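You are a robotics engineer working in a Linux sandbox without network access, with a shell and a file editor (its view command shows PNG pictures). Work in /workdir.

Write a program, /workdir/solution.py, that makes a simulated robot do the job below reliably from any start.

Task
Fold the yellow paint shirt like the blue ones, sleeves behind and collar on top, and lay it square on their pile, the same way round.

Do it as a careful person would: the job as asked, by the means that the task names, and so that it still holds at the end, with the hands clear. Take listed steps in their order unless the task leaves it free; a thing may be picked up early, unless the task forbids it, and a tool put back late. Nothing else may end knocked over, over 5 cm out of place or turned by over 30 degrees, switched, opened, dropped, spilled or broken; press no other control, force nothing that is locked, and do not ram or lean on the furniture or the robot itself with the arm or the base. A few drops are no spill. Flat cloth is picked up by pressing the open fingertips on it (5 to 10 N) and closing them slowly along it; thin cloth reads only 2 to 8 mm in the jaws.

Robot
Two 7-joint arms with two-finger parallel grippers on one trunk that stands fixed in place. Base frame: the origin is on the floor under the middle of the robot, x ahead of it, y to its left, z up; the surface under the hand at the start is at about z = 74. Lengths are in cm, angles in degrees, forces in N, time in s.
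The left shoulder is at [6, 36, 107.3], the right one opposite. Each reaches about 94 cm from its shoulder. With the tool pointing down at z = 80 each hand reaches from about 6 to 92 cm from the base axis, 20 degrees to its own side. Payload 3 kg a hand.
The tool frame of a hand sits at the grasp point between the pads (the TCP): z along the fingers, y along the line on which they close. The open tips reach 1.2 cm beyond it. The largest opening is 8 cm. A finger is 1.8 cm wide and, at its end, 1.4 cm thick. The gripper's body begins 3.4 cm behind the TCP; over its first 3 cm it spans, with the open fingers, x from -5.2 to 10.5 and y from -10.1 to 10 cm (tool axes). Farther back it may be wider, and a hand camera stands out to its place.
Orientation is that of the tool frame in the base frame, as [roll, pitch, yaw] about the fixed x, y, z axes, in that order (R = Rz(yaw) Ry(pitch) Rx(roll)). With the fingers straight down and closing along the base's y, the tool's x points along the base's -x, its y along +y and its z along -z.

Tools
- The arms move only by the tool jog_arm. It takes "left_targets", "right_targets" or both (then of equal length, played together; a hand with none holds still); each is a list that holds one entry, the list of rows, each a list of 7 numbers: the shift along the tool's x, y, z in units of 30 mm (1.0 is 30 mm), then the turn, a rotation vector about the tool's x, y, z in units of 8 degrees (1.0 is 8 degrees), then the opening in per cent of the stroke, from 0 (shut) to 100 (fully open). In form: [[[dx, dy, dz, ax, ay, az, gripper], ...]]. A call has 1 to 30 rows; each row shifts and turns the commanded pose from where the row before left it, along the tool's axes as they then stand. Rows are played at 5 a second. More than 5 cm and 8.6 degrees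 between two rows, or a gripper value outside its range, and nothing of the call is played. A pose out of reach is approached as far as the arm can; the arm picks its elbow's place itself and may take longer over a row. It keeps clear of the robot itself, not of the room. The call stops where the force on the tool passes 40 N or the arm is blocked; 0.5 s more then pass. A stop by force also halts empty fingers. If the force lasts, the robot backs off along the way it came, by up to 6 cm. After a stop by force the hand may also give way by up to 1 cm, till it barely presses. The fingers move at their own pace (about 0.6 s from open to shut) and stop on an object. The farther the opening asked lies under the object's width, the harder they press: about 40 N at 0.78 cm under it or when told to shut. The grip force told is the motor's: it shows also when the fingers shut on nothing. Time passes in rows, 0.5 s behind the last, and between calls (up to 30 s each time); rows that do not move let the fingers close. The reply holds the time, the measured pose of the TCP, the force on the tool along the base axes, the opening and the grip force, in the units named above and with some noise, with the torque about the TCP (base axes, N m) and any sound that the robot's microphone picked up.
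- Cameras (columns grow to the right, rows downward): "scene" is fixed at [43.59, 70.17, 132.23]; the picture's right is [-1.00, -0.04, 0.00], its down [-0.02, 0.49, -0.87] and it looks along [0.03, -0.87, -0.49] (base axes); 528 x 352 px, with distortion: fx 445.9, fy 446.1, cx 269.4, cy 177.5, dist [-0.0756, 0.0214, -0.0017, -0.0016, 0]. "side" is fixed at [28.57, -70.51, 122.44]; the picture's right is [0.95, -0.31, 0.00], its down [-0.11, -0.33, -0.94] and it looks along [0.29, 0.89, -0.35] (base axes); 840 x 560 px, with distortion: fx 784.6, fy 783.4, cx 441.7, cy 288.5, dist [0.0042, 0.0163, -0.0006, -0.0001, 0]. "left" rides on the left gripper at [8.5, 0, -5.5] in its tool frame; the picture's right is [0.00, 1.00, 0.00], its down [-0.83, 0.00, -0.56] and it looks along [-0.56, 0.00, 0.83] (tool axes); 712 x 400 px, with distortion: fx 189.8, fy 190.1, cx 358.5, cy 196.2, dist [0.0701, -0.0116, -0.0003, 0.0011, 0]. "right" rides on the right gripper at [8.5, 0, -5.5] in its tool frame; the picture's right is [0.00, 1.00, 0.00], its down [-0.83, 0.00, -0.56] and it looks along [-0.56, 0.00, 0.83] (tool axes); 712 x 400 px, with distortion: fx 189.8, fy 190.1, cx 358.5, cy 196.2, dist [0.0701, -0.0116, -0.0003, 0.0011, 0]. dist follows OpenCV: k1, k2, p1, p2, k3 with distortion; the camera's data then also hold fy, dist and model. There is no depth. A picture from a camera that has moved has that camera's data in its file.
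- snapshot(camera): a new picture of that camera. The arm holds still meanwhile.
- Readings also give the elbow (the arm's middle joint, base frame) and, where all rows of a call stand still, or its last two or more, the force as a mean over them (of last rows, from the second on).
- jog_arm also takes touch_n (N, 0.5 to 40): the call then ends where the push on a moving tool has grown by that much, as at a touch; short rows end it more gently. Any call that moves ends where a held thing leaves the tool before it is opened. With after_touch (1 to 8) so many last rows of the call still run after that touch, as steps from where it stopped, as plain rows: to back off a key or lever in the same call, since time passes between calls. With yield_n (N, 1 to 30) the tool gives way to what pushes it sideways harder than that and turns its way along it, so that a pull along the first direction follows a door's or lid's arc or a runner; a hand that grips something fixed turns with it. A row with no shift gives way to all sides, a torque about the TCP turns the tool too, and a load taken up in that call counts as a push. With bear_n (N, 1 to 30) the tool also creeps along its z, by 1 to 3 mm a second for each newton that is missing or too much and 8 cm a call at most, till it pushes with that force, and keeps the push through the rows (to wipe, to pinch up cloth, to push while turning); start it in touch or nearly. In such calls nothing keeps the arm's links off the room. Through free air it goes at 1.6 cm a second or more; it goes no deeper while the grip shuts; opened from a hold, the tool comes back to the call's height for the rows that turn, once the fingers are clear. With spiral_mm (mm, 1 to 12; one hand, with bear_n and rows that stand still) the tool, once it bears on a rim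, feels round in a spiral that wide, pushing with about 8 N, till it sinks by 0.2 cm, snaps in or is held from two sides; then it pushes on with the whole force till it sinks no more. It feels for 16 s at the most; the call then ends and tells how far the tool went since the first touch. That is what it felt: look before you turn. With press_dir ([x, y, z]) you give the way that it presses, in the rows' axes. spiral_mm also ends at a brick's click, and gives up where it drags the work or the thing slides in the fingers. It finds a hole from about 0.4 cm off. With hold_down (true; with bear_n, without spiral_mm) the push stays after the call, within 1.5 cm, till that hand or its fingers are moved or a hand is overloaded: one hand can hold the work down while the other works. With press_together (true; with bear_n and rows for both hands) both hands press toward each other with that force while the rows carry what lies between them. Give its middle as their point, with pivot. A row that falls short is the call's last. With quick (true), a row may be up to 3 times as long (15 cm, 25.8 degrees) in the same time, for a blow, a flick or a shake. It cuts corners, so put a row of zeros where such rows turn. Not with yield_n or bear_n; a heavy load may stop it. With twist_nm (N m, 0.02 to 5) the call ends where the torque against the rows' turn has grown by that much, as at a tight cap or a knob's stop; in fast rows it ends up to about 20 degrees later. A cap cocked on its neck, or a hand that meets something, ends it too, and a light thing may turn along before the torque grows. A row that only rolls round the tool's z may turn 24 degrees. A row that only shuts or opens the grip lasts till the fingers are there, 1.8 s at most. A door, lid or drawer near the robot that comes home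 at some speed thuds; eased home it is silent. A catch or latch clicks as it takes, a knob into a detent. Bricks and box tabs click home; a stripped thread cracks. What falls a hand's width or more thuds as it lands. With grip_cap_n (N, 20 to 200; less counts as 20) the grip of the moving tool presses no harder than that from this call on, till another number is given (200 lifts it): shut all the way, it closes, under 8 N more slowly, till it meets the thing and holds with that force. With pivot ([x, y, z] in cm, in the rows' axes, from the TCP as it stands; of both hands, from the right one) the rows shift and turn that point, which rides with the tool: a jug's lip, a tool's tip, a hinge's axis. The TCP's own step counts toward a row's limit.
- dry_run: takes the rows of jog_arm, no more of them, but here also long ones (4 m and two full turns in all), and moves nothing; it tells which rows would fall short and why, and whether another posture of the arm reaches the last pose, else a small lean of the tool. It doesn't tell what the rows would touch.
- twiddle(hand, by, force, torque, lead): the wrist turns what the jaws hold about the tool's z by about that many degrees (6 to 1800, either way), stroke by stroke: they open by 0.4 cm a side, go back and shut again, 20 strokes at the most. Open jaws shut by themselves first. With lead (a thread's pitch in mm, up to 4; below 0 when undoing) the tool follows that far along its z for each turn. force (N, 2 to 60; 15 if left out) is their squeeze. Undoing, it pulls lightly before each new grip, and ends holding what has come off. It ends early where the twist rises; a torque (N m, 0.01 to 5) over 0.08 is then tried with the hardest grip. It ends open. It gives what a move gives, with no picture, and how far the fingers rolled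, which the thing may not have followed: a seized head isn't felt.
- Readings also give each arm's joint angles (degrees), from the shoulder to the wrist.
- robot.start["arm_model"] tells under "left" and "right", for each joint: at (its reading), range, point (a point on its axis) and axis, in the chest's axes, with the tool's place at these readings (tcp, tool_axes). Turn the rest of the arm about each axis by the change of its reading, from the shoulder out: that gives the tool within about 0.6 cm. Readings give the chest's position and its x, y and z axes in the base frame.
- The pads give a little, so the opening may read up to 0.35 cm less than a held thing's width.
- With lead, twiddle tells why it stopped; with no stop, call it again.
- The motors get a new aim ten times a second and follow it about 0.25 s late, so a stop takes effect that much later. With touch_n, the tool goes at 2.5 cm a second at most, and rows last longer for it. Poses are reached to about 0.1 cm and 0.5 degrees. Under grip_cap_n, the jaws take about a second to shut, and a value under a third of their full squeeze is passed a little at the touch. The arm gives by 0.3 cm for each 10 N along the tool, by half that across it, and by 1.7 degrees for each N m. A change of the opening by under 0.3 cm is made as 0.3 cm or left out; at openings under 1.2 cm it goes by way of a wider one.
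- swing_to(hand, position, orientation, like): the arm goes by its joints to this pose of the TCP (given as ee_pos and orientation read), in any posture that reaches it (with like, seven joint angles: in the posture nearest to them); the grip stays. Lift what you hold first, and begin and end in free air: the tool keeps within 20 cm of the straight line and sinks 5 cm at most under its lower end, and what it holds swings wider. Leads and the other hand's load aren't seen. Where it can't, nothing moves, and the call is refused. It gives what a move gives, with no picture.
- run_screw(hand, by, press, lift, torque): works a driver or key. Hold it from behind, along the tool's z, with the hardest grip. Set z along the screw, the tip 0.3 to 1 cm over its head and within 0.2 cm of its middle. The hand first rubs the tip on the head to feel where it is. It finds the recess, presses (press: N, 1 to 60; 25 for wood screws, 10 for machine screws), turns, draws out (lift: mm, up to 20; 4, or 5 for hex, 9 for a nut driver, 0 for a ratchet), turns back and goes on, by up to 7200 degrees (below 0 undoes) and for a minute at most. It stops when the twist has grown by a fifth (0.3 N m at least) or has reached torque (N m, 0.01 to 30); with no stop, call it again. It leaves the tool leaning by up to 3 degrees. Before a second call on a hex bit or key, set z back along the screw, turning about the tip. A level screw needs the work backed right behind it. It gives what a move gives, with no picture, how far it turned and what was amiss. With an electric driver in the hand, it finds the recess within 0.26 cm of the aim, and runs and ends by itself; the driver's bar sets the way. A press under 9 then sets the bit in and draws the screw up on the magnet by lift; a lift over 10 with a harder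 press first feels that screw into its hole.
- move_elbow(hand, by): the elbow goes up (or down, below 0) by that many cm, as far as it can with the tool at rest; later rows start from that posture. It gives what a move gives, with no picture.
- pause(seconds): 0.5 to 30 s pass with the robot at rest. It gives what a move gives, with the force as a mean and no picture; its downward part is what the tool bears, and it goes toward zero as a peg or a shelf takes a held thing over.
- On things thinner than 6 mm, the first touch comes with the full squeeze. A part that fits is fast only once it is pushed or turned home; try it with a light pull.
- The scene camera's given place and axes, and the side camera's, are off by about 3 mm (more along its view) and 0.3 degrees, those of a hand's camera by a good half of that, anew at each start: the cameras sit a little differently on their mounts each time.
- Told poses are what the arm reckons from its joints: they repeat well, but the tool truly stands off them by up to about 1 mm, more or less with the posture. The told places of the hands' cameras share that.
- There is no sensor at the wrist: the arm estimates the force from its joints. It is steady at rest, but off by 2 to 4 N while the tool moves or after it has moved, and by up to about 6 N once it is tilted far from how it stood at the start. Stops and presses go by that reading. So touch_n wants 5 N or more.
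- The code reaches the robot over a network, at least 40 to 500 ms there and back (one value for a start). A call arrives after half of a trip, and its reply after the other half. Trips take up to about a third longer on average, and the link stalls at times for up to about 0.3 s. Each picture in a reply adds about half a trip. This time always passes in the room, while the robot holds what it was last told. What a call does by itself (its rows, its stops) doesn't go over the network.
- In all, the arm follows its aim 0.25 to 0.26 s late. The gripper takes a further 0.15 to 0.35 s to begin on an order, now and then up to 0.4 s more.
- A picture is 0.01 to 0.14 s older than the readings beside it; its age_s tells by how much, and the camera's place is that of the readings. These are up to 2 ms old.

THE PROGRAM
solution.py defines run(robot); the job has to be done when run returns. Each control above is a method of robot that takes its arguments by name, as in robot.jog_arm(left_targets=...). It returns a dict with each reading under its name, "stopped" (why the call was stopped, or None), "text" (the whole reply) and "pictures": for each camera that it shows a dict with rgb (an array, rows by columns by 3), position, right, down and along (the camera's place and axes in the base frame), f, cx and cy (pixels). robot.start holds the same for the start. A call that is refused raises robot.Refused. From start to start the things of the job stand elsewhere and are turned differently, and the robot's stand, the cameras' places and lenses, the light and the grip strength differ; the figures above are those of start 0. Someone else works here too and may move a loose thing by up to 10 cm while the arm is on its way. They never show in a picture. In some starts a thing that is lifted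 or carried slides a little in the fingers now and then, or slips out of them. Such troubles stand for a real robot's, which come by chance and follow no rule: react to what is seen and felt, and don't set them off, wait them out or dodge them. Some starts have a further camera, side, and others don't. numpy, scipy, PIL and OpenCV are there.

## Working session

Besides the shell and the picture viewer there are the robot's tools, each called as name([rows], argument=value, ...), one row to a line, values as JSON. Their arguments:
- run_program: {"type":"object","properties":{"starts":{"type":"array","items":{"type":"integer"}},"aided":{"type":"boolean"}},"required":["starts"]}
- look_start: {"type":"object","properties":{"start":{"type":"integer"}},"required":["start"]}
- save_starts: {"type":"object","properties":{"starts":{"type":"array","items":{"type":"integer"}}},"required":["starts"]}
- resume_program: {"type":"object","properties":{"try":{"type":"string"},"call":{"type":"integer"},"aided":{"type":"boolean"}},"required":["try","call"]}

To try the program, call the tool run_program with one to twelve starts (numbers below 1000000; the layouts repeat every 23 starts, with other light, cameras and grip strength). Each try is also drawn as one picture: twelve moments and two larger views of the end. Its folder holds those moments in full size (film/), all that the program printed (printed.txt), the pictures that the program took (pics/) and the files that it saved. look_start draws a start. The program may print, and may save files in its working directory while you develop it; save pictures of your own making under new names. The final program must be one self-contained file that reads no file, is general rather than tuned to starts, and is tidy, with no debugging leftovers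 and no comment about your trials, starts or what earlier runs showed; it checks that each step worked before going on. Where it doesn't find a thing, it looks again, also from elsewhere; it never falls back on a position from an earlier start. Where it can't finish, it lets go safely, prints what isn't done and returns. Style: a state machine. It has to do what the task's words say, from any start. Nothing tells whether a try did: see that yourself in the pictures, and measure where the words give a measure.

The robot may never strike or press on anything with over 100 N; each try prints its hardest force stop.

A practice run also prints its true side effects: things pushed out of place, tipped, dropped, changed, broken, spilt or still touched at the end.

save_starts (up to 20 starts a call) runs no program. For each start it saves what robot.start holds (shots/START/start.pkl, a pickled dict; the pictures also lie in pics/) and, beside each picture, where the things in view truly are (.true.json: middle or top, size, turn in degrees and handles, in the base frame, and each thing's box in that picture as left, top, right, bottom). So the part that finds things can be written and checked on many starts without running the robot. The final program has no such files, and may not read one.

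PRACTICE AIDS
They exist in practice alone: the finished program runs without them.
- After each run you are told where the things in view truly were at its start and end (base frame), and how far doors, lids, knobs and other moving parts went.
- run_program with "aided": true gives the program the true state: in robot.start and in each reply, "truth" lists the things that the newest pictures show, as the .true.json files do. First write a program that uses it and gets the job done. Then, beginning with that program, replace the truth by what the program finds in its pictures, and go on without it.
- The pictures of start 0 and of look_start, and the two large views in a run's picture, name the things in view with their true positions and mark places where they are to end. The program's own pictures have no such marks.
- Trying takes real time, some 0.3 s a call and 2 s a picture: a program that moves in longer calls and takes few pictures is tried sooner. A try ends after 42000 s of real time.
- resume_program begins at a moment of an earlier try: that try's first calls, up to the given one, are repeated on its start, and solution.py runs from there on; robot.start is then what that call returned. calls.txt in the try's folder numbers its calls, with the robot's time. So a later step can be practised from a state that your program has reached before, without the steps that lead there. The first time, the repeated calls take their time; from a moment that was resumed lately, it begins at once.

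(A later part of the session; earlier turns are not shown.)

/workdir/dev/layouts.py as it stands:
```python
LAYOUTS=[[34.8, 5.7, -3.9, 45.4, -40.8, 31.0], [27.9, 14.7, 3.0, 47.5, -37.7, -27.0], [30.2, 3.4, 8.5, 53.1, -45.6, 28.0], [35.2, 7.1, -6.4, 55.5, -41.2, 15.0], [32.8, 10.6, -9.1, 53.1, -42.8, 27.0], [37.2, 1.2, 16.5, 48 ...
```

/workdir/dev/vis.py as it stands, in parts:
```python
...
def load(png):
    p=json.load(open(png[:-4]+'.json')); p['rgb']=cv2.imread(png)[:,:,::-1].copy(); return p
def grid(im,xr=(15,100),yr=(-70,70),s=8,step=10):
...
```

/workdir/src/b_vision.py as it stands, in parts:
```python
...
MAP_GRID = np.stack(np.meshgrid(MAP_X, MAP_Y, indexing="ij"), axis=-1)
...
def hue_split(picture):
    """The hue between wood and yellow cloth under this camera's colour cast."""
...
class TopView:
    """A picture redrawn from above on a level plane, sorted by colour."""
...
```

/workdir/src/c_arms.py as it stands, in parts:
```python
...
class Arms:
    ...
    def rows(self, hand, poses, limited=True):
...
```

View /workdir/dev/m1.png

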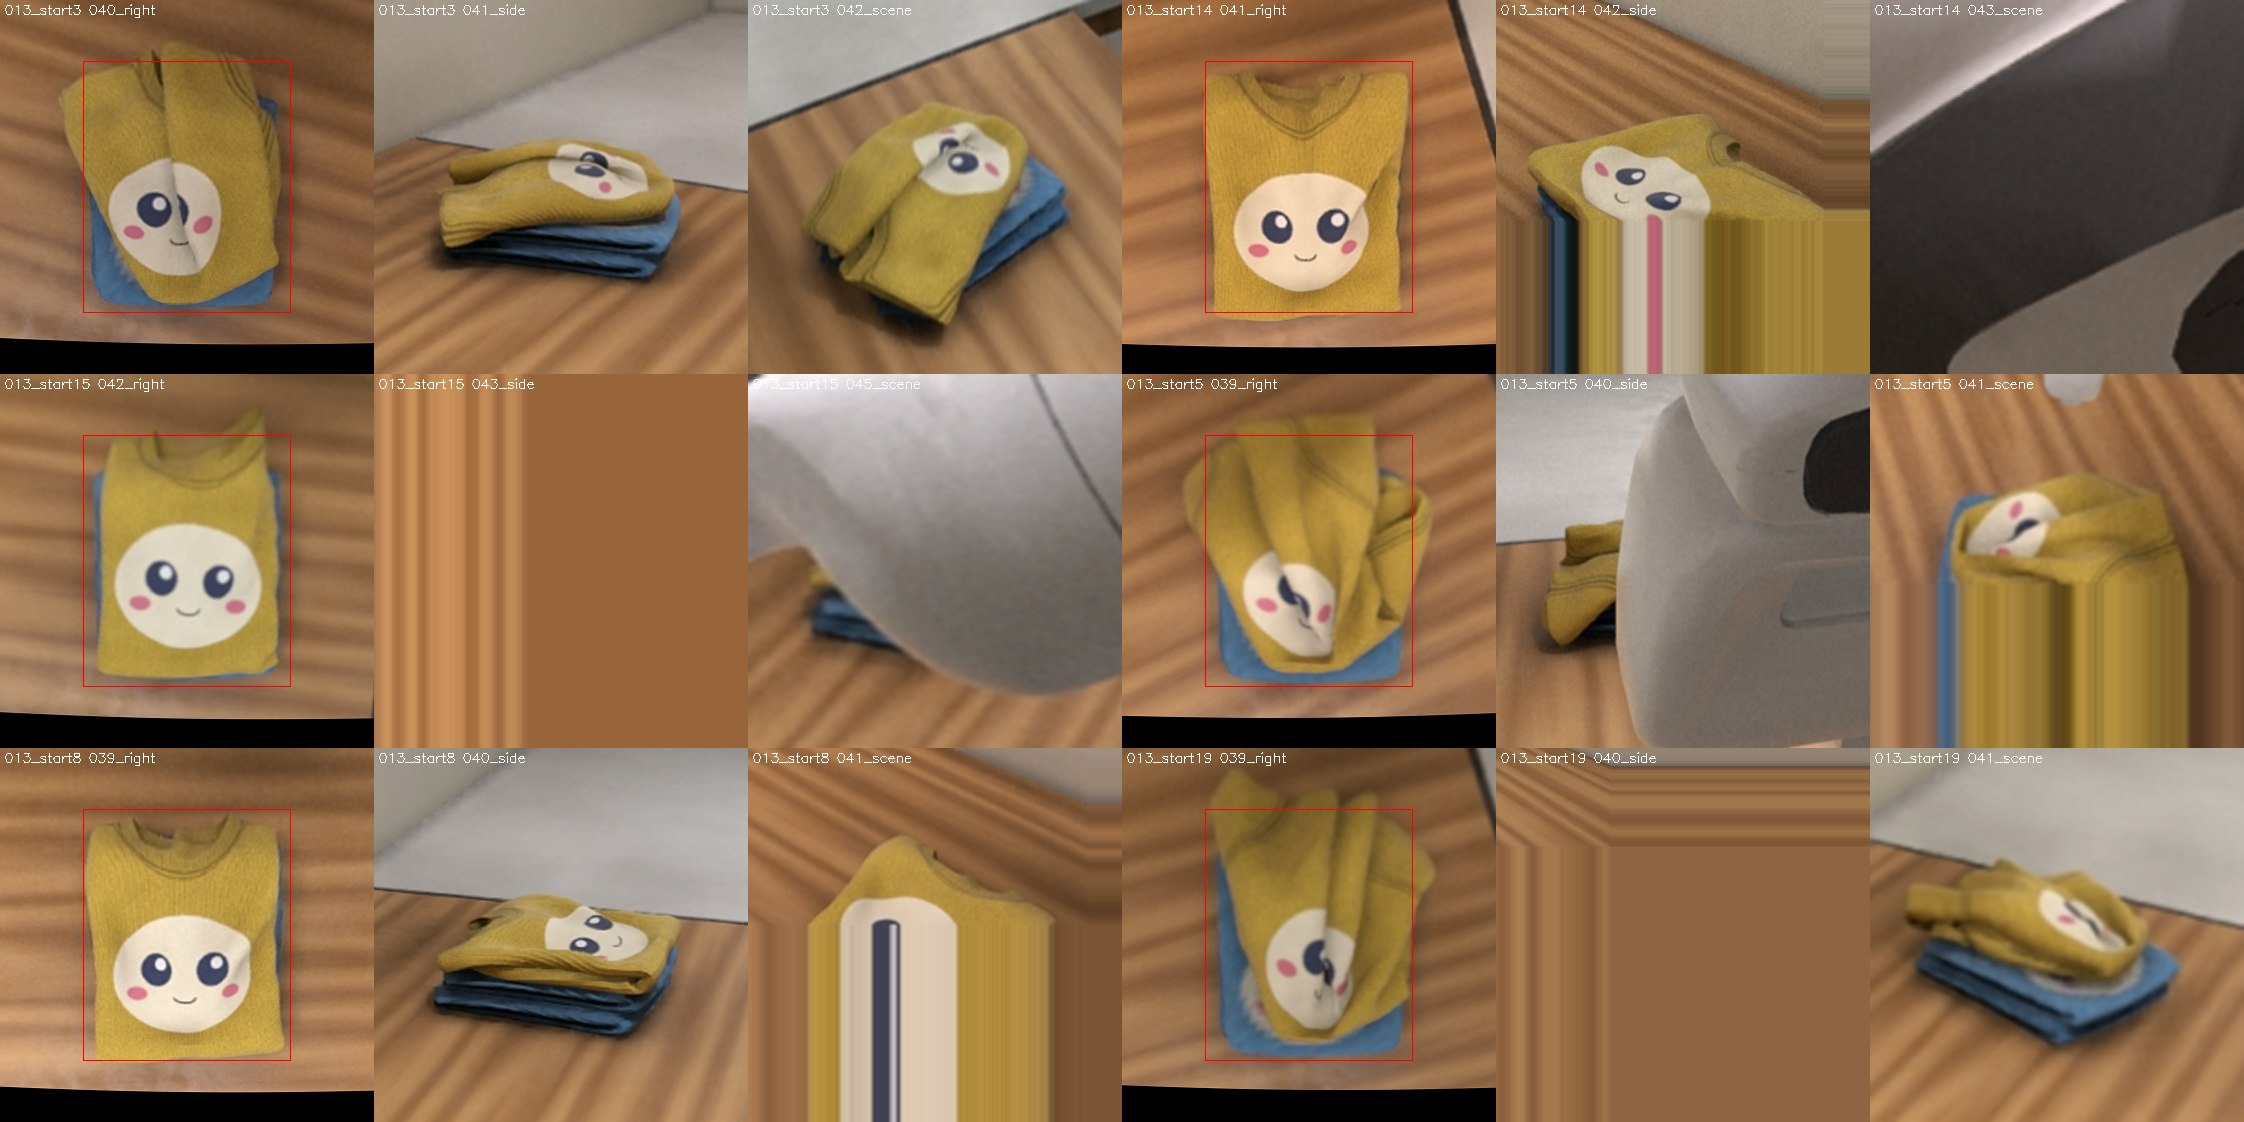

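```bash
cd /workdir && cat > dev/grid.py <<'EOF'
# grid.py W run:idx,idx ... raw pictures by position in the sorted list
import sys,glob,cv2,numpy as np
W=int(sys.argv[1]); rows=[]
for a in sys.argv[2:]:
    d,ks=a.split(':'); fs=sorted(glob.glob(f'runs/{d}/pics/*.png')); ims=[]
    for k in ks.split(','):
        f=[f for f in fs if f.split('/')[-1].startswith(k[1:].zfill(3))][0] if k[0]=='n' else fs[int(k)]
        im=cv2.imread(f); im=cv2.resize(im,(W,int(W*.6)),interpolation=cv2.INTER_AREA)
        cv2.putText(im,d[4:]+' '+f.split('/')[-1][:-4],(4,14),0,.45,(255,255,255)); ims.append(im)
    rows.append(ims)
n=max(map(len,rows)); cv2.imwrite('dev/m1.png',np.vstack([np.hstack(r+[r[0]*0]*(n-len(r))) for r in rows]))
EOF
python3 dev/grid.py 440 013_start3:-9,-8,-6,-5 013_start15:-9,-8,-6,-5 013_start8:-9,-8,-6,-5 013_start14:-9,-8,-6,-5 013_start19:-9,-8,-6,-5; for s in 3 15 8 14 5 19; do grep " T " runs/013_start$s/log.txt | sed -n '2p;$p' | cut -c1-330; grep -E "^\s+\[(17|18|20|25|27)\]" runs/013_start$s/log.txt | grep -v " T " | sed 's/.*| r//' | tr '\n' ';'; echo; done
```

```text
  [12] T centre=[52.8, 13.8, 74.7] corners=[[29.5, 20.9, 75.1], [30.4, 3.8, 74.2], [72.5, 6.6, 74.2], [71.0, 23.7, 75.2]] top_z=76.2 own_corners=[[29.6, 14.4, 74.2], [30.1, 10.9, 74.1], [63.4, 21.0, 74.1], [64.7, 7.9, 74.9]] neck=[72.6, 15.3, 74.2]
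  [31] T centre=[56.9, -40.8, 80.3] corners=[[45.0, -40.8, 79.7], [50.7, -51.0, 80.1], [68.3, -43.5, 78.9], [61.0, -27.1, 76.7]] top_z=83.8 own_corners=[[57.6, -35.8, 78.3], [62.8, -42.6, 78.3], [63.4, -35.7, 78.3], [66.8, -36.1, 78.0]] neck=[65.7, -40.3, 78.6]
 [50.6, 14.0, 75.5] Fz8.3 g0.45; [50.4, 13.6, 85.6] Fz-0.4 g0.44; [50.4, 13.9, 102.1] Fz-0.4 g0.44; [66.3, -38.3, 103.1] Fz0.2 g0.43; [46.4, -43.3, 81.0] Fz1.8 g0.43;
  [12] T centre=[52.6, 14.5, 74.9] corners=[[29.7, 21.0, 74.9], [30.3, 4.2, 75.1], [73.3, 9.4, 74.2], [71.6, 23.0, 74.3]] top_z=76.8 own_corners=[[29.8, 14.1, 74.1], [29.6, 10.5, 73.8], [60.1, 19.7, 74.1], [64.4, 11.3, 74.5]] neck=[72.6, 14.4, 74.2]
  [31] T centre=[60.2, -50.5, 80.0] corners=[[50.1, -43.5, 80.6], [52.0, -59.4, 80.1], [73.9, -56.0, 81.0], [70.8, -42.8, 78.5]] top_z=82.4 own_corners=[[66.9, -48.5, 79.1], [69.6, -50.7, 79.4], [64.0, -47.4, 80.5], [64.7, -54.0, 80.1]] neck=[71.7, -51.4, 79.2]
 [50.4, 14.4, 75.7] Fz8.0 g0.72; [50.3, 14.2, 85.5] Fz-0.6 g0.72; [50.3, 14.1, 102.1] Fz-0.8 g0.72; [71.7, -49.7, 103.0] Fz-1.2 g0.7; [51.4, -51.0, 80.9] Fz1.0 g0.7;
  [12] T centre=[52.6, 13.9, 74.7] corners=[[29.2, 20.8, 74.9], [30.3, 4.0, 74.7], [72.5, 6.8, 74.7], [71.2, 23.4, 75.4]] top_z=76.1 own_corners=[[29.3, 13.9, 74.2], [30.0, 11.0, 74.2], [63.3, 21.6, 74.1], [64.3, 7.6, 74.8]] neck=[72.3, 15.9, 74.2]
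  [31] T centre=[51.6, -41.2, 79.7] corners=[[41.8, -32.9, 80.6], [42.1, -49.6, 79.9], [62.2, -49.8, 79.1], [62.7, -33.2, 79.0]] top_z=82.1 own_corners=[[58.7, -39.8, 80.7], [59.1, -42.0, 79.2], [57.3, -42.3, 79.7], [56.2, -47.8, 80.7]] neck=[62.5, -40.9, 79.0]
 [50.9, 14.0, 75.7] Fz8.5 g0.52; [50.7, 13.9, 85.4] Fz-2.5 g0.5; [50.8, 14.0, 102.0] Fz-4.0 g0.5; [63.9, -42.1, 103.1] Fz-1.2 g0.49; [43.7, -40.9, 81.0] Fz-0.8 g0.48;
  [12] T centre=[52.7, 13.9, 74.7] corners=[[29.4, 20.8, 74.8], [30.2, 4.3, 74.2], [72.4, 6.4, 74.5], [71.3, 23.7, 74.9]] top_z=76.3 own_corners=[[29.6, 14.0, 74.2], [30.0, 11.4, 74.2], [63.3, 21.3, 74.1], [64.7, 7.8, 74.7]] neck=[72.4, 15.5, 74.2]
  [31] T centre=[52.9, -45.9, 79.7] corners=[[41.1, -51.3, 79.0], [60.9, -57.5, 80.1], [65.8, -40.6, 80.1], [45.3, -35.4, 79.6]] top_z=82.0 own_corners=[[61.8, -46.2, 79.4], [60.2, -49.1, 78.9], [60.9, -45.0, 80.1], [55.5, -53.1, 80.5]] neck=[63.0, -48.8, 78.3]
 [50.5, 13.8, 75.6] Fz8.0 g0.81; [50.2, 13.6, 85.6] Fz-0.6 g0.43; [50.3, 13.8, 102.0] Fz-0.4 g0.43; [64.2, -49.5, 103.4] Fz0.3 g0.41; [45.0, -43.4, 81.0] Fz0.9 g0.41;
  [12] T centre=[52.6, 15.3, 74.6] corners=[[29.4, 23.1, 74.8], [30.3, 5.0, 75.3], [72.5, 8.1, 75.1], [73.7, 22.6, 74.7]] top_z=76.0 own_corners=[[29.1, 17.4, 74.2], [30.1, 11.1, 74.1], [62.9, 21.6, 74.1], [64.0, 9.9, 75.1]] neck=[72.6, 17.1, 74.2]
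  [31] T centre=[50.6, -35.2, 80.1] corners=[[41.3, -27.4, 80.2], [39.4, -39.8, 79.8], [57.2, -45.6, 80.1], [61.4, -27.5, 75.9]] top_z=84.0 own_corners=[[58.3, -29.7, 78.2], [51.8, -42.7, 78.6], [58.1, -42.4, 77.2], [62.0, -32.8, 75.4]] neck=[58.3, -41.0, 79.9]
 [50.7, 15.2, 75.6] Fz7.6 g0.42; [50.4, 15.0, 85.5] Fz-0.7 g0.41; [50.6, 15.2, 102.1] Fz-0.9 g0.41; [58.1, -39.7, 103.3] Fz0.2 g0.41; [39.9, -30.8, 80.8] Fz0.3 g0.41;
  [12] T centre=[52.7, 15.5, 74.6] corners=[[29.4, 22.9, 75.2], [30.3, 5.2, 74.3], [72.1, 7.5, 74.7], [73.7, 23.0, 74.6]] top_z=76.2 own_corners=[[29.5, 16.4, 74.2], [30.1, 11.1, 74.1], [63.1, 21.3, 74.1], [64.6, 10.0, 74.9]] neck=[72.5, 17.6, 74.2]
  [31] T centre=[55.2, -41.2, 80.3] corners=[[44.4, -45.2, 79.5], [58.0, -53.3, 74.7], [67.1, -35.8, 80.4], [44.9, -33.7, 79.6]] top_z=84.2 own_corners=[[62.3, -34.9, 78.3], [58.1, -47.6, 78.3], [58.2, -52.6, 74.1], [63.8, -35.9, 78.4]] neck=[62.5, -42.5, 78.3]
 [50.8, 15.2, 75.5] Fz8.2 g0.4; [50.6, 15.1, 85.6] Fz0.6 g0.37; [50.7, 15.2, 102.0] Fz-0.4 g0.37; [63.5, -43.1, 103.1] Fz0.4 g0.37; [44.0, -36.8, 81.0] Fz1.1 g0.37;
```

View /workdir/dev/m1.png

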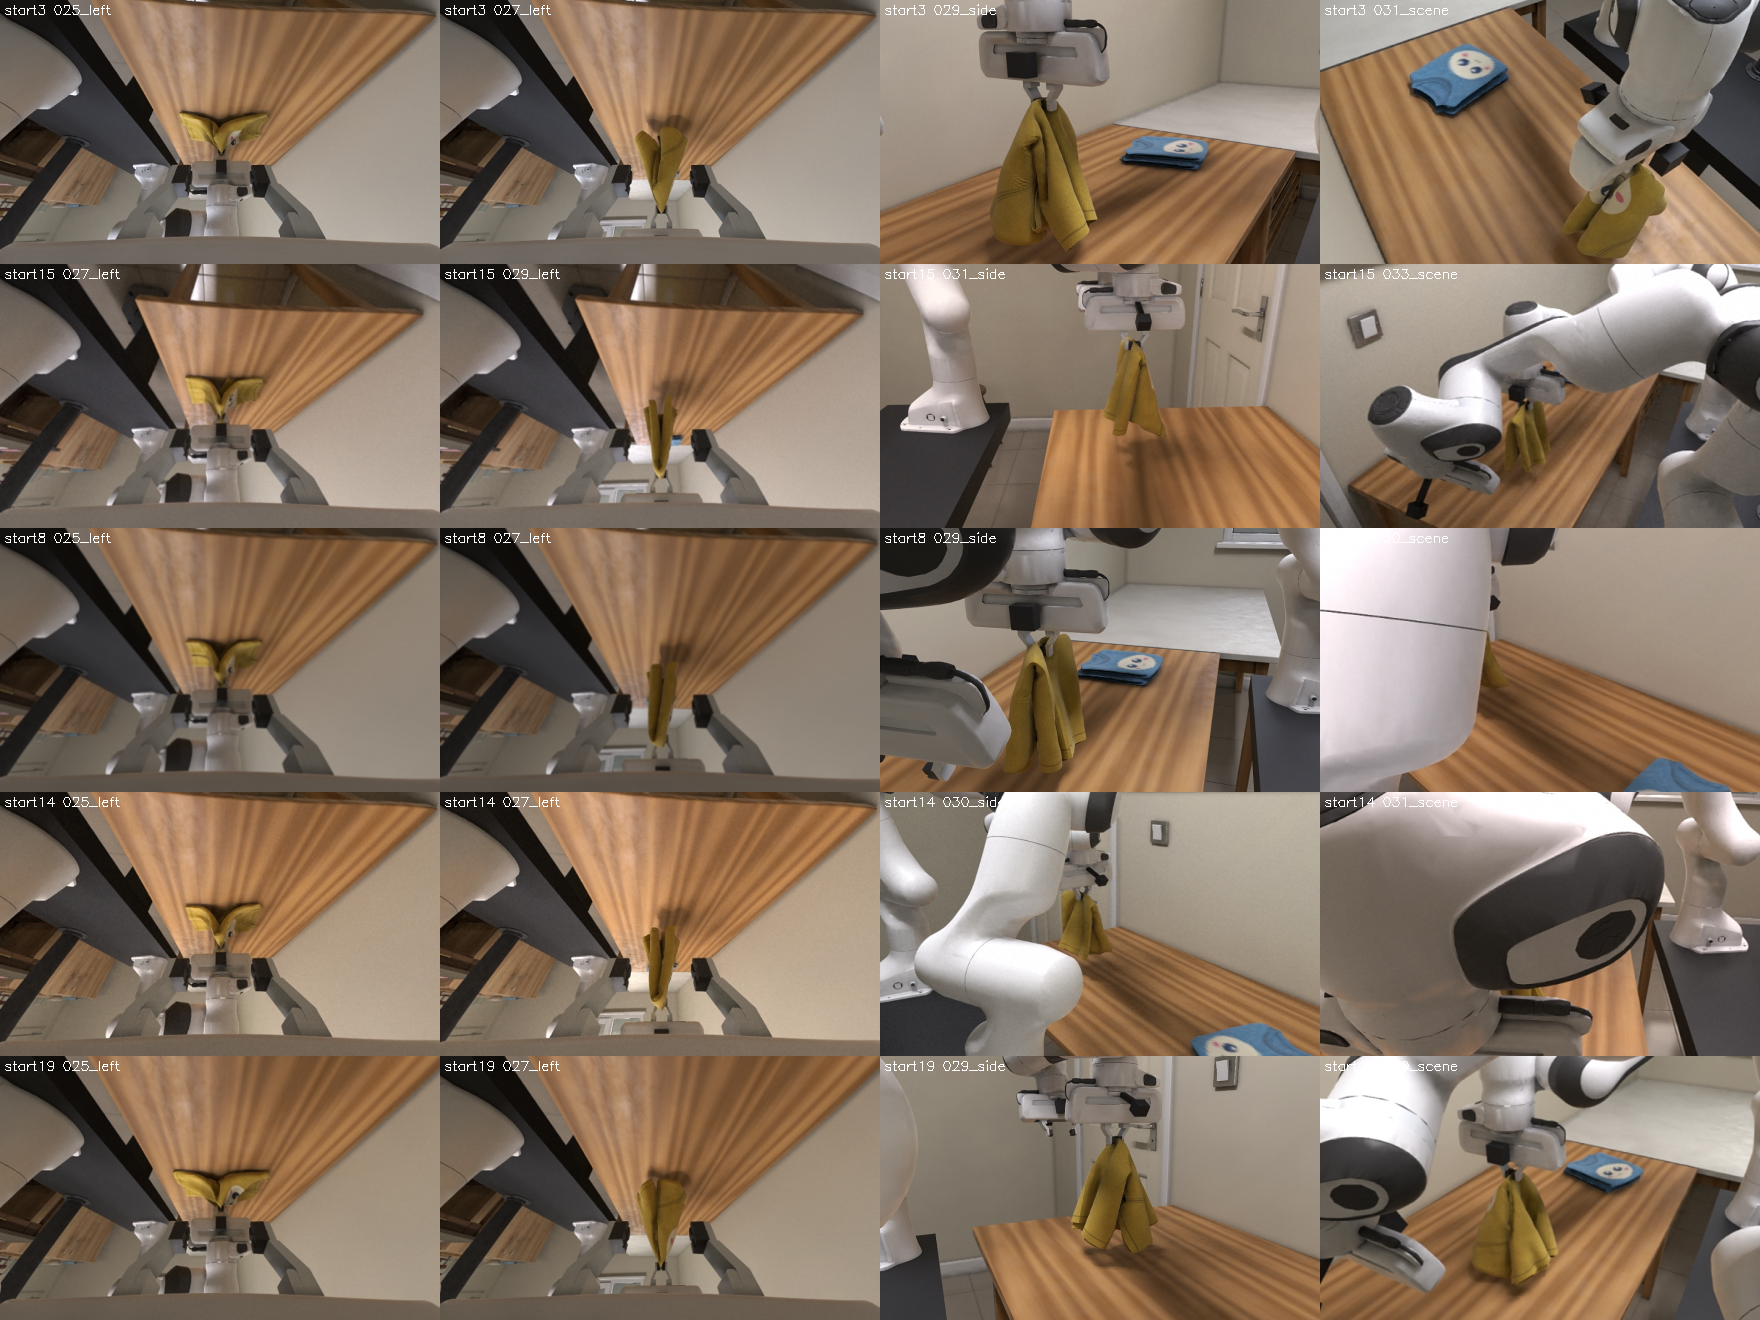

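```bash
cd /workdir && python3 dev/ends.py 013_start15:6s,7s 013_start14:6s,7s 013_start19:6s,7s && cp dev/m1.png dev/m2.png; ls runs/013_start15/film
```

```text
00_0s.png
01_6s.png
02_23s.png
03_29s.png
04_35s.png
05_47s.png
06_54s.png
07_60s.png
08_65s.png
09_71s.png
10_77s.png
11_77s.pngTraceback (most recent call last):
  File "/workdir/dev/ends.py", line 18, in <module>
    strip=n.endswith('s'); raw=n.endswith('r'); k=int(n.rstrip('sr')); f=sorted(glob.glob(f'{d}/pics/*.png'))[k] if k<0 else glob.glob(f'{d}/pics/{k:03d}_*.png')[0]; p=load(f)
                                                                                                                             ~~~~~~~~~~~~~~~~~~~~~~~~~~~~~~~~~~~~^^^
IndexError: list index out of range
```

View /workdir/dev/m2.png

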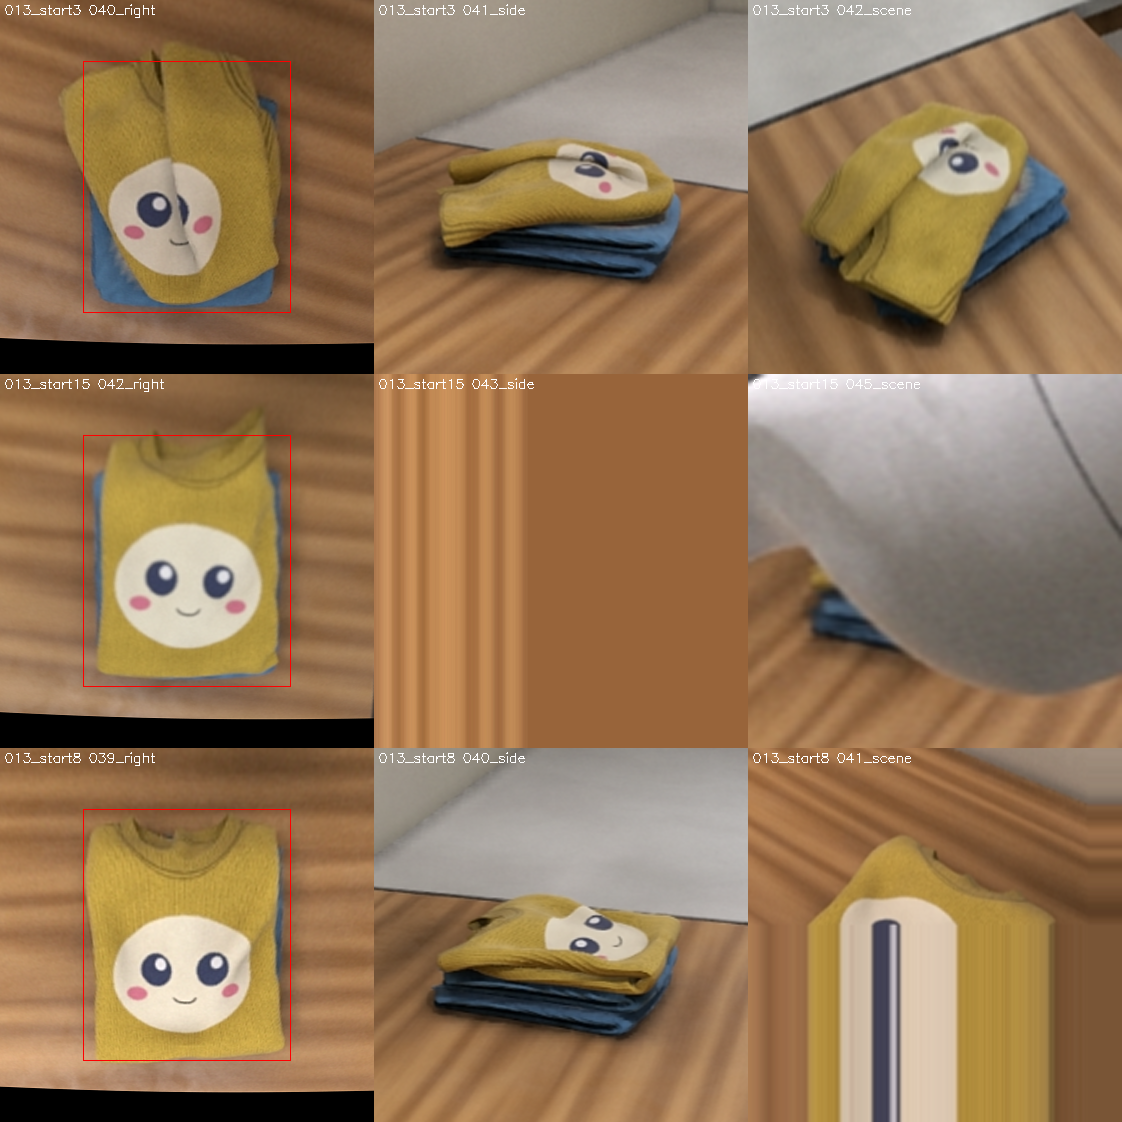

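View /workdir/runs/013_start15/film.png

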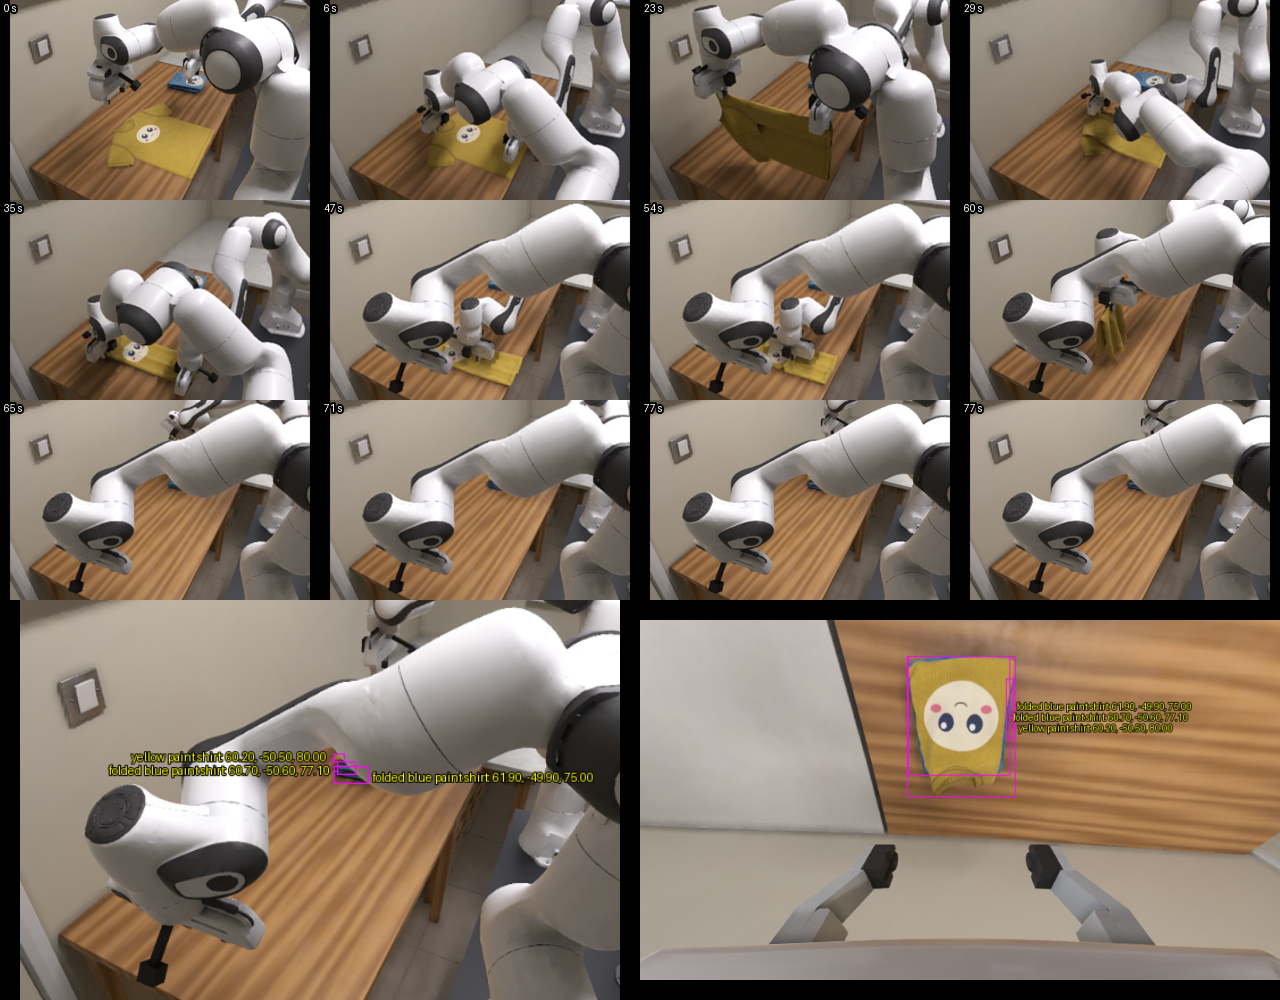

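```bash
cd /workdir && sed -i "s|f=sorted(glob.glob(f'{d}/pics/\*.png'))\[k\] if k<0 else glob.glob(f'{d}/pics/{k:03d}_\*.png')\[0\]|f=sorted(glob.glob(f'{d}/pics/*.png'))[k]|" dev/ends.py && python3 dev/ends.py 013_start15:6s,7s 013_start14:6s,7s && python3 -c "
import cv2,numpy as np
a=cv2.imread('dev/m1.png')
fs=['runs/013_start15/film/02_23s.png','runs/013_start15/film/03_29s.png']
b=np.vstack([cv2.resize(cv2.imread(f),(561,374)) for f in fs])
cv2.imwrite('dev/m1.png',np.hstack([a,b]))"; grep -v " T " runs/013_start15/log.txt | head -14 | cut -c1-200; grep -v " T " runs/013_start14/log.txt | head -14 | cut -c1-200
```

```text
  [1] 6.1  | l [70.3, 9.1, 81.0] Fz0.1 g4.0 | r [32.7, 8.5, 81.0] Fz0.9 g4.0
  [4] 7.9  | l [70.3, 9.1, 76.1] Fz0.9 g4.0 | r [32.9, 8.4, 76.1] Fz-1.3 g4.0
  [5] 9.4 bear_n=7  | l [70.3, 9.1, 75.5] Fz7.0 g4.0 | r [32.9, 8.4, 75.5] Fz11.1 g4.0
  [6] 17.2 bear_n=7  | l [70.3, 9.1, 75.5] Fz5.3 g0.32 | r [32.9, 8.4, 75.5] Fz5.3 g0.36
  [7] 22.8  | l [68.4, 27.8, 110.7] Fz-0.1 g0.32 | r [30.9, 26.1, 110.5] Fz-0.7 g0.36
  [8] 28.7  | l [70.3, -9.9, 77.6] Fz0.0 g0.32 | r [32.7, -11.9, 77.6] Fz0.0 g0.36
  [9] 32.8  | l [68.7, 21.6, 76.6] Fz-1.1 g0.32 | r [31.2, 19.6, 76.6] Fz-0.4 g0.36
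  [10] 35.0  | l [68.5, 22.0, 76.6] Fz-1.0 g2.42 | r [31.1, 19.9, 76.7] Fz-1.2 g2.44
  [11] 39.4  | l [50.8, 29.4, 103.9] Fz-0.7 g5.32 | r [52.7, -4.6, 103.9] Fz-0.2 g5.24
  [14] 43.0  | l [48.6, 44.0, 102.0] Fz0.4 g5.32 | r [50.4, 14.1, 81.0] Fz0.0 g5.24
  [15] 44.7  | l [48.6, 44.0, 102.0] Fz0.7 g5.32 | r [50.3, 14.3, 76.6] Fz0.3 g5.24
  [16] 46.8 bear_n=8  | l [48.6, 44.0, 102.0] Fz0.6 g5.32 | r [50.3, 14.4, 75.8] Fz4.8 g5.14
  [17] 54.1 bear_n=8  | l [48.6, 44.0, 102.0] Fz0.8 g5.32 | r [50.4, 14.4, 75.7] Fz8.0 g0.72
  [18] 55.8  | l [48.6, 44.0, 102.0] Fz0.2 g5.32 | r [50.3, 14.2, 85.5] Fz-0.6 g0.72
  [1] 6.2  | l [69.0, 10.6, 81.1] Fz-0.8 g4.0 | r [31.4, 11.4, 80.9] Fz1.7 g4.0
  [4] 8.4  | l [69.0, 10.7, 76.1] Fz-2.4 g4.0 | r [31.5, 11.4, 76.2] Fz1.7 g4.0
  [5] 10.1 bear_n=7  | l [69.0, 10.6, 75.4] Fz9.4 g4.0 | r [31.5, 11.3, 75.6] Fz2.0 g4.0
  [6] 22.1 bear_n=7  | l [69.0, 10.6, 75.4] Fz7.0 g0.34 | r [31.6, 11.4, 75.4] Fz6.8 g0.44
  [7] 27.1  | l [68.5, 28.1, 110.6] Fz-3.1 g0.34 | r [30.7, 26.1, 110.6] Fz1.2 g0.44
  [8] 33.1  | l [70.2, -9.9, 77.5] Fz-1.0 g0.34 | r [32.9, -11.8, 77.4] Fz1.0 g0.44
  [9] 37.4  | l [68.3, 21.6, 76.6] Fz-1.8 g0.34 | r [31.0, 19.7, 76.6] Fz2.4 g0.44
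  [10] 38.9  | l [68.6, 21.9, 76.7] Fz-1.5 g2.44 | r [31.1, 19.9, 76.6] Fz1.2 g2.44
  [11] 42.7  | l [51.0, 29.6, 104.0] Fz-2.8 g5.24 | r [52.6, -4.5, 104.2] Fz0.1 g5.24
  [14] 46.0  | l [48.5, 43.7, 102.1] Fz-2.1 g5.24 | r [50.5, 13.8, 81.0] Fz3.2 g7.64
  [15] 47.0  | l [48.6, 43.6, 102.1] Fz-2.4 g5.24 | r [50.3, 13.7, 76.7] Fz1.3 g7.64
  [16] 48.6 bear_n=8  | l [48.6, 43.6, 102.1] Fz-3.2 g5.24 | r [50.4, 13.7, 75.8] Fz2.5 g7.64
  [17] 56.5 bear_n=8  | l [48.6, 43.6, 102.1] Fz-3.4 g5.24 | r [50.5, 13.8, 75.6] Fz8.0 g0.81
  [18] 58.4  | l [48.6, 43.6, 102.1] Fz-1.1 g5.24 | r [50.2, 13.6, 85.6] Fz-0.6 g0.43
```

View /workdir/dev/m1.png

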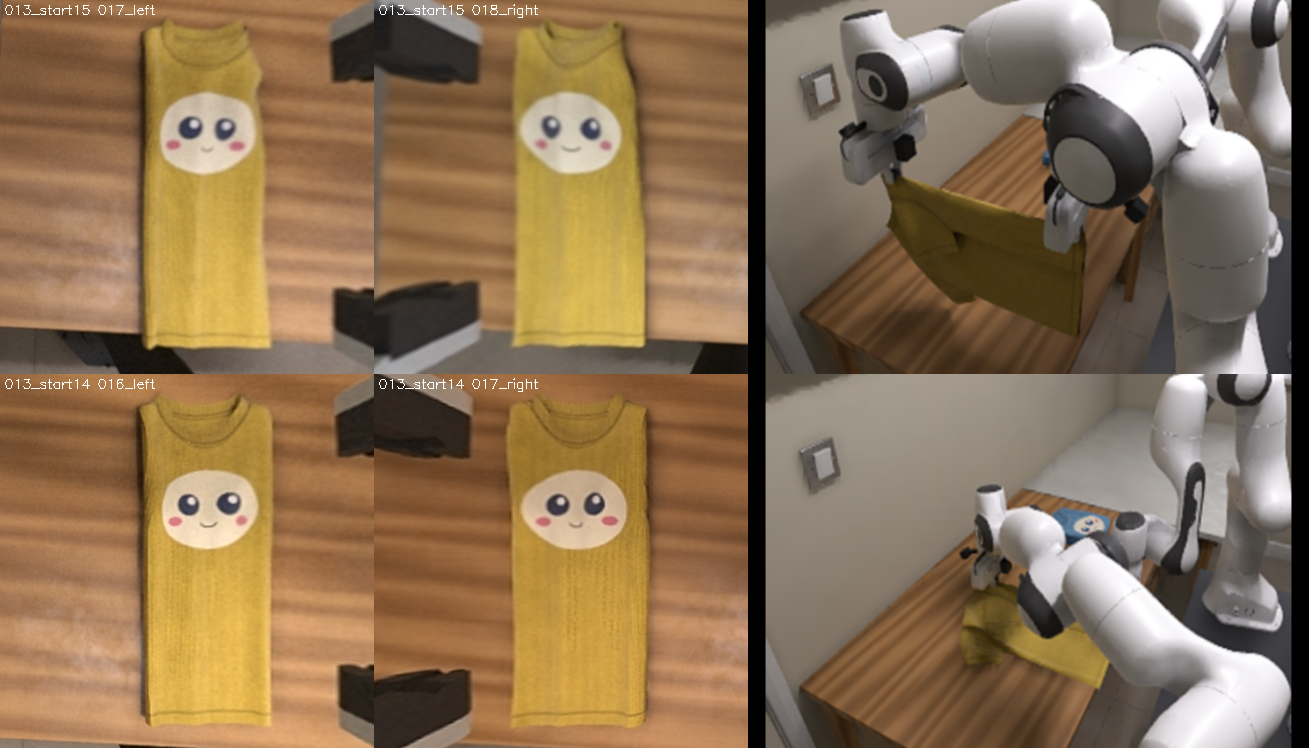

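```bash
cd /workdir && for r in 001 002 003 004 005 006 007 008 009 010; do d=$(ls -d runs/${r}_* | head -1); echo "== $d"; grep -nE "held\(|H\(|side\(|roll" $d/solution.py | grep -vE "np.roll|def " | head -7 | cut -c1-210; done; ls shots | tr '\n' ' '; cat dev/t8.py
```

```text
== 
== 
== runs/003_start0
== runs/004_start0
71:    A.path([bar([65,3,79.5],90),bar([55,3,79.5],90)],step=2,tag='roll1')
73:    A.path([bar([45,3,79.5],90)],step=2,tag='roll2')
75:    A.path([bar([40,3,79],90),bar([36.3,3,76.6],90)],step=1.5,tag='roll3')
== runs/005_start0
== runs/006_start0
87:    A.path([at(0,109),at(19,92),at(31,80.5),at(28,79.5),at(3,79.5)],step=2.2,tag='roll')
89:    A.path([at(0.5,79.5)],step=1.5,tag='roll')
91:    A.path([at(-1,76.6)],step=1.5,tag='roll')
== runs/007_start0
90:    A.path([at(35,79.5),at(5,79.5)],step=2.2,tag='roll')
92:    A.path([at(2.5,79.5)],step=1.5,tag='roll')
94:    A.path([at(1,76.6)],step=1.5,tag='roll')
== runs/008_start0
== runs/009_start0
3:Both hands pinch the left fold line, lay the shirt face down and roll it back,
232:    place = best_place(lambda poses: evidence.inside(placed(outline, poses)), guesses_round(cloth, 23))
260:            total += body.inside(shape)
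261:            total += white.inside(on_plane(view, placed(emblem, poses), PILE_TOP - 0.4))
408:    for roll in np.arange(r0,36,2.5):
409:        RL=about(pl.v,-lean)@about(pl.u,-roll)@down(pl.heading-90)
414:    return {'left':(pL,RL),'right':(pR,RR)},(float(roll),round(float(stretch('left',pL,RL)),1),float(lr))
== runs/010_start0
3:Both hands pinch the left fold line, lay the shirt face down and roll it back,
232:    place = best_place(lambda poses: evidence.inside(placed(outline, poses)), guesses_round(cloth, 23))
260:            total += body.inside(shape)
261:            total += white.inside(on_plane(view, placed(emblem, poses), PILE_TOP - 0.4))
409:    for roll in np.arange(r0,36,2.5):
410:        RL=about(pl.v,-lean)@about(pl.u,-roll)@down(pl.heading-90)
415:    return {'left':(pL,RL),'right':(pR,RR)},(float(roll),round(float(stretch('left',pL,RL)),1),float(lr))
0 1 10 11 12 13 14 15 16 17 18 19 2 20 21 22 3 4 5 6 7 8 9 import pickle,time
exec(open('src/a_geometry.py').read()+open('src/b_vision.py').read()); exec(open('dev/layouts.py').read())
for i in range(23):
    s=pickle.load(open(f'shots/{i}/start.pkl','rb')); P=s['pictures']; t=time.time()
    sp={c:hue_split(P[c]) for c in P}
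    V=[TopView(P[c],sp[c] or 37,74.3) for c in HANDS]
    sh,q=find_shirt(V); t1=time.time()-t
    pl,k=find_pile([TopView(P['right'],sp['right'],77.5)])
    L=LAYOUTS[i]
    print(i,{c:None if v is None else round(float(v)) for c,v in sp.items()},np.round([sh.x-L[0],sh.y-L[1],sh.heading-L[2],q],2),'pile',None if pl is None else np.round([pl.x-L[3],pl.y-L[4],pl.heading-L[5],k],2),round(t1,2),round(time.time()-t,2))ls: cannot access 'runs/001_*': No such file or directory
grep: /solution.py: No such file or directory
ls: cannot access 'runs/002_*': No such file or directory
grep: /solution.py: No such file or directory
```

```bash
cd /workdir && cat > dev/t9.py <<'EOF'
import pickle
exec(open('src/a_geometry.py').read()+open('src/b_vision.py').read()); exec(open('dev/layouts.py').read())
ims=[]
for i in range(23):
    s=pickle.load(open(f'shots/{i}/start.pkl','rb')); P=s['pictures']
    V=[TopView(P[c],hue_split(P[c]) or 37,74.0) for c in P]
    names=list(P)
    order=[names.index(c) for c in ('side','scene','right','left') if c in names]
    im=np.zeros_like(V[0].rgb)
    for k in order:
        v=V[k]; ok=v.seen if names[k] in('side','scene') else v.seen&(MAP_GRID[...,0]<P[names[k]]['position'][0]+22)
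        if names[k]=='left': ok=ok&(MAP_GRID[...,1]>0)
        im[ok]=v.rgb[ok]
    im=np.ascontiguousarray(im[::-1,::-1,::-1])
    for x in (26,32): cv2.line(im,(0,int((94.75-x)*4)),(600,int((94.75-x)*4)),(0,0,255),1)
    cv2.putText(im,str(i),(4,24),0,.9,(255,255,255),2)
    ims.append(cv2.resize(im,(400,227),interpolation=cv2.INTER_AREA))
ims.append(ims[0]*0)
cv2.imwrite('dev/m1.png',np.vstack([np.hstack(ims[k:k+4]) for k in range(0,24,4)]))
EOF
python3 dev/t9.py
```

```text
(no output)
```

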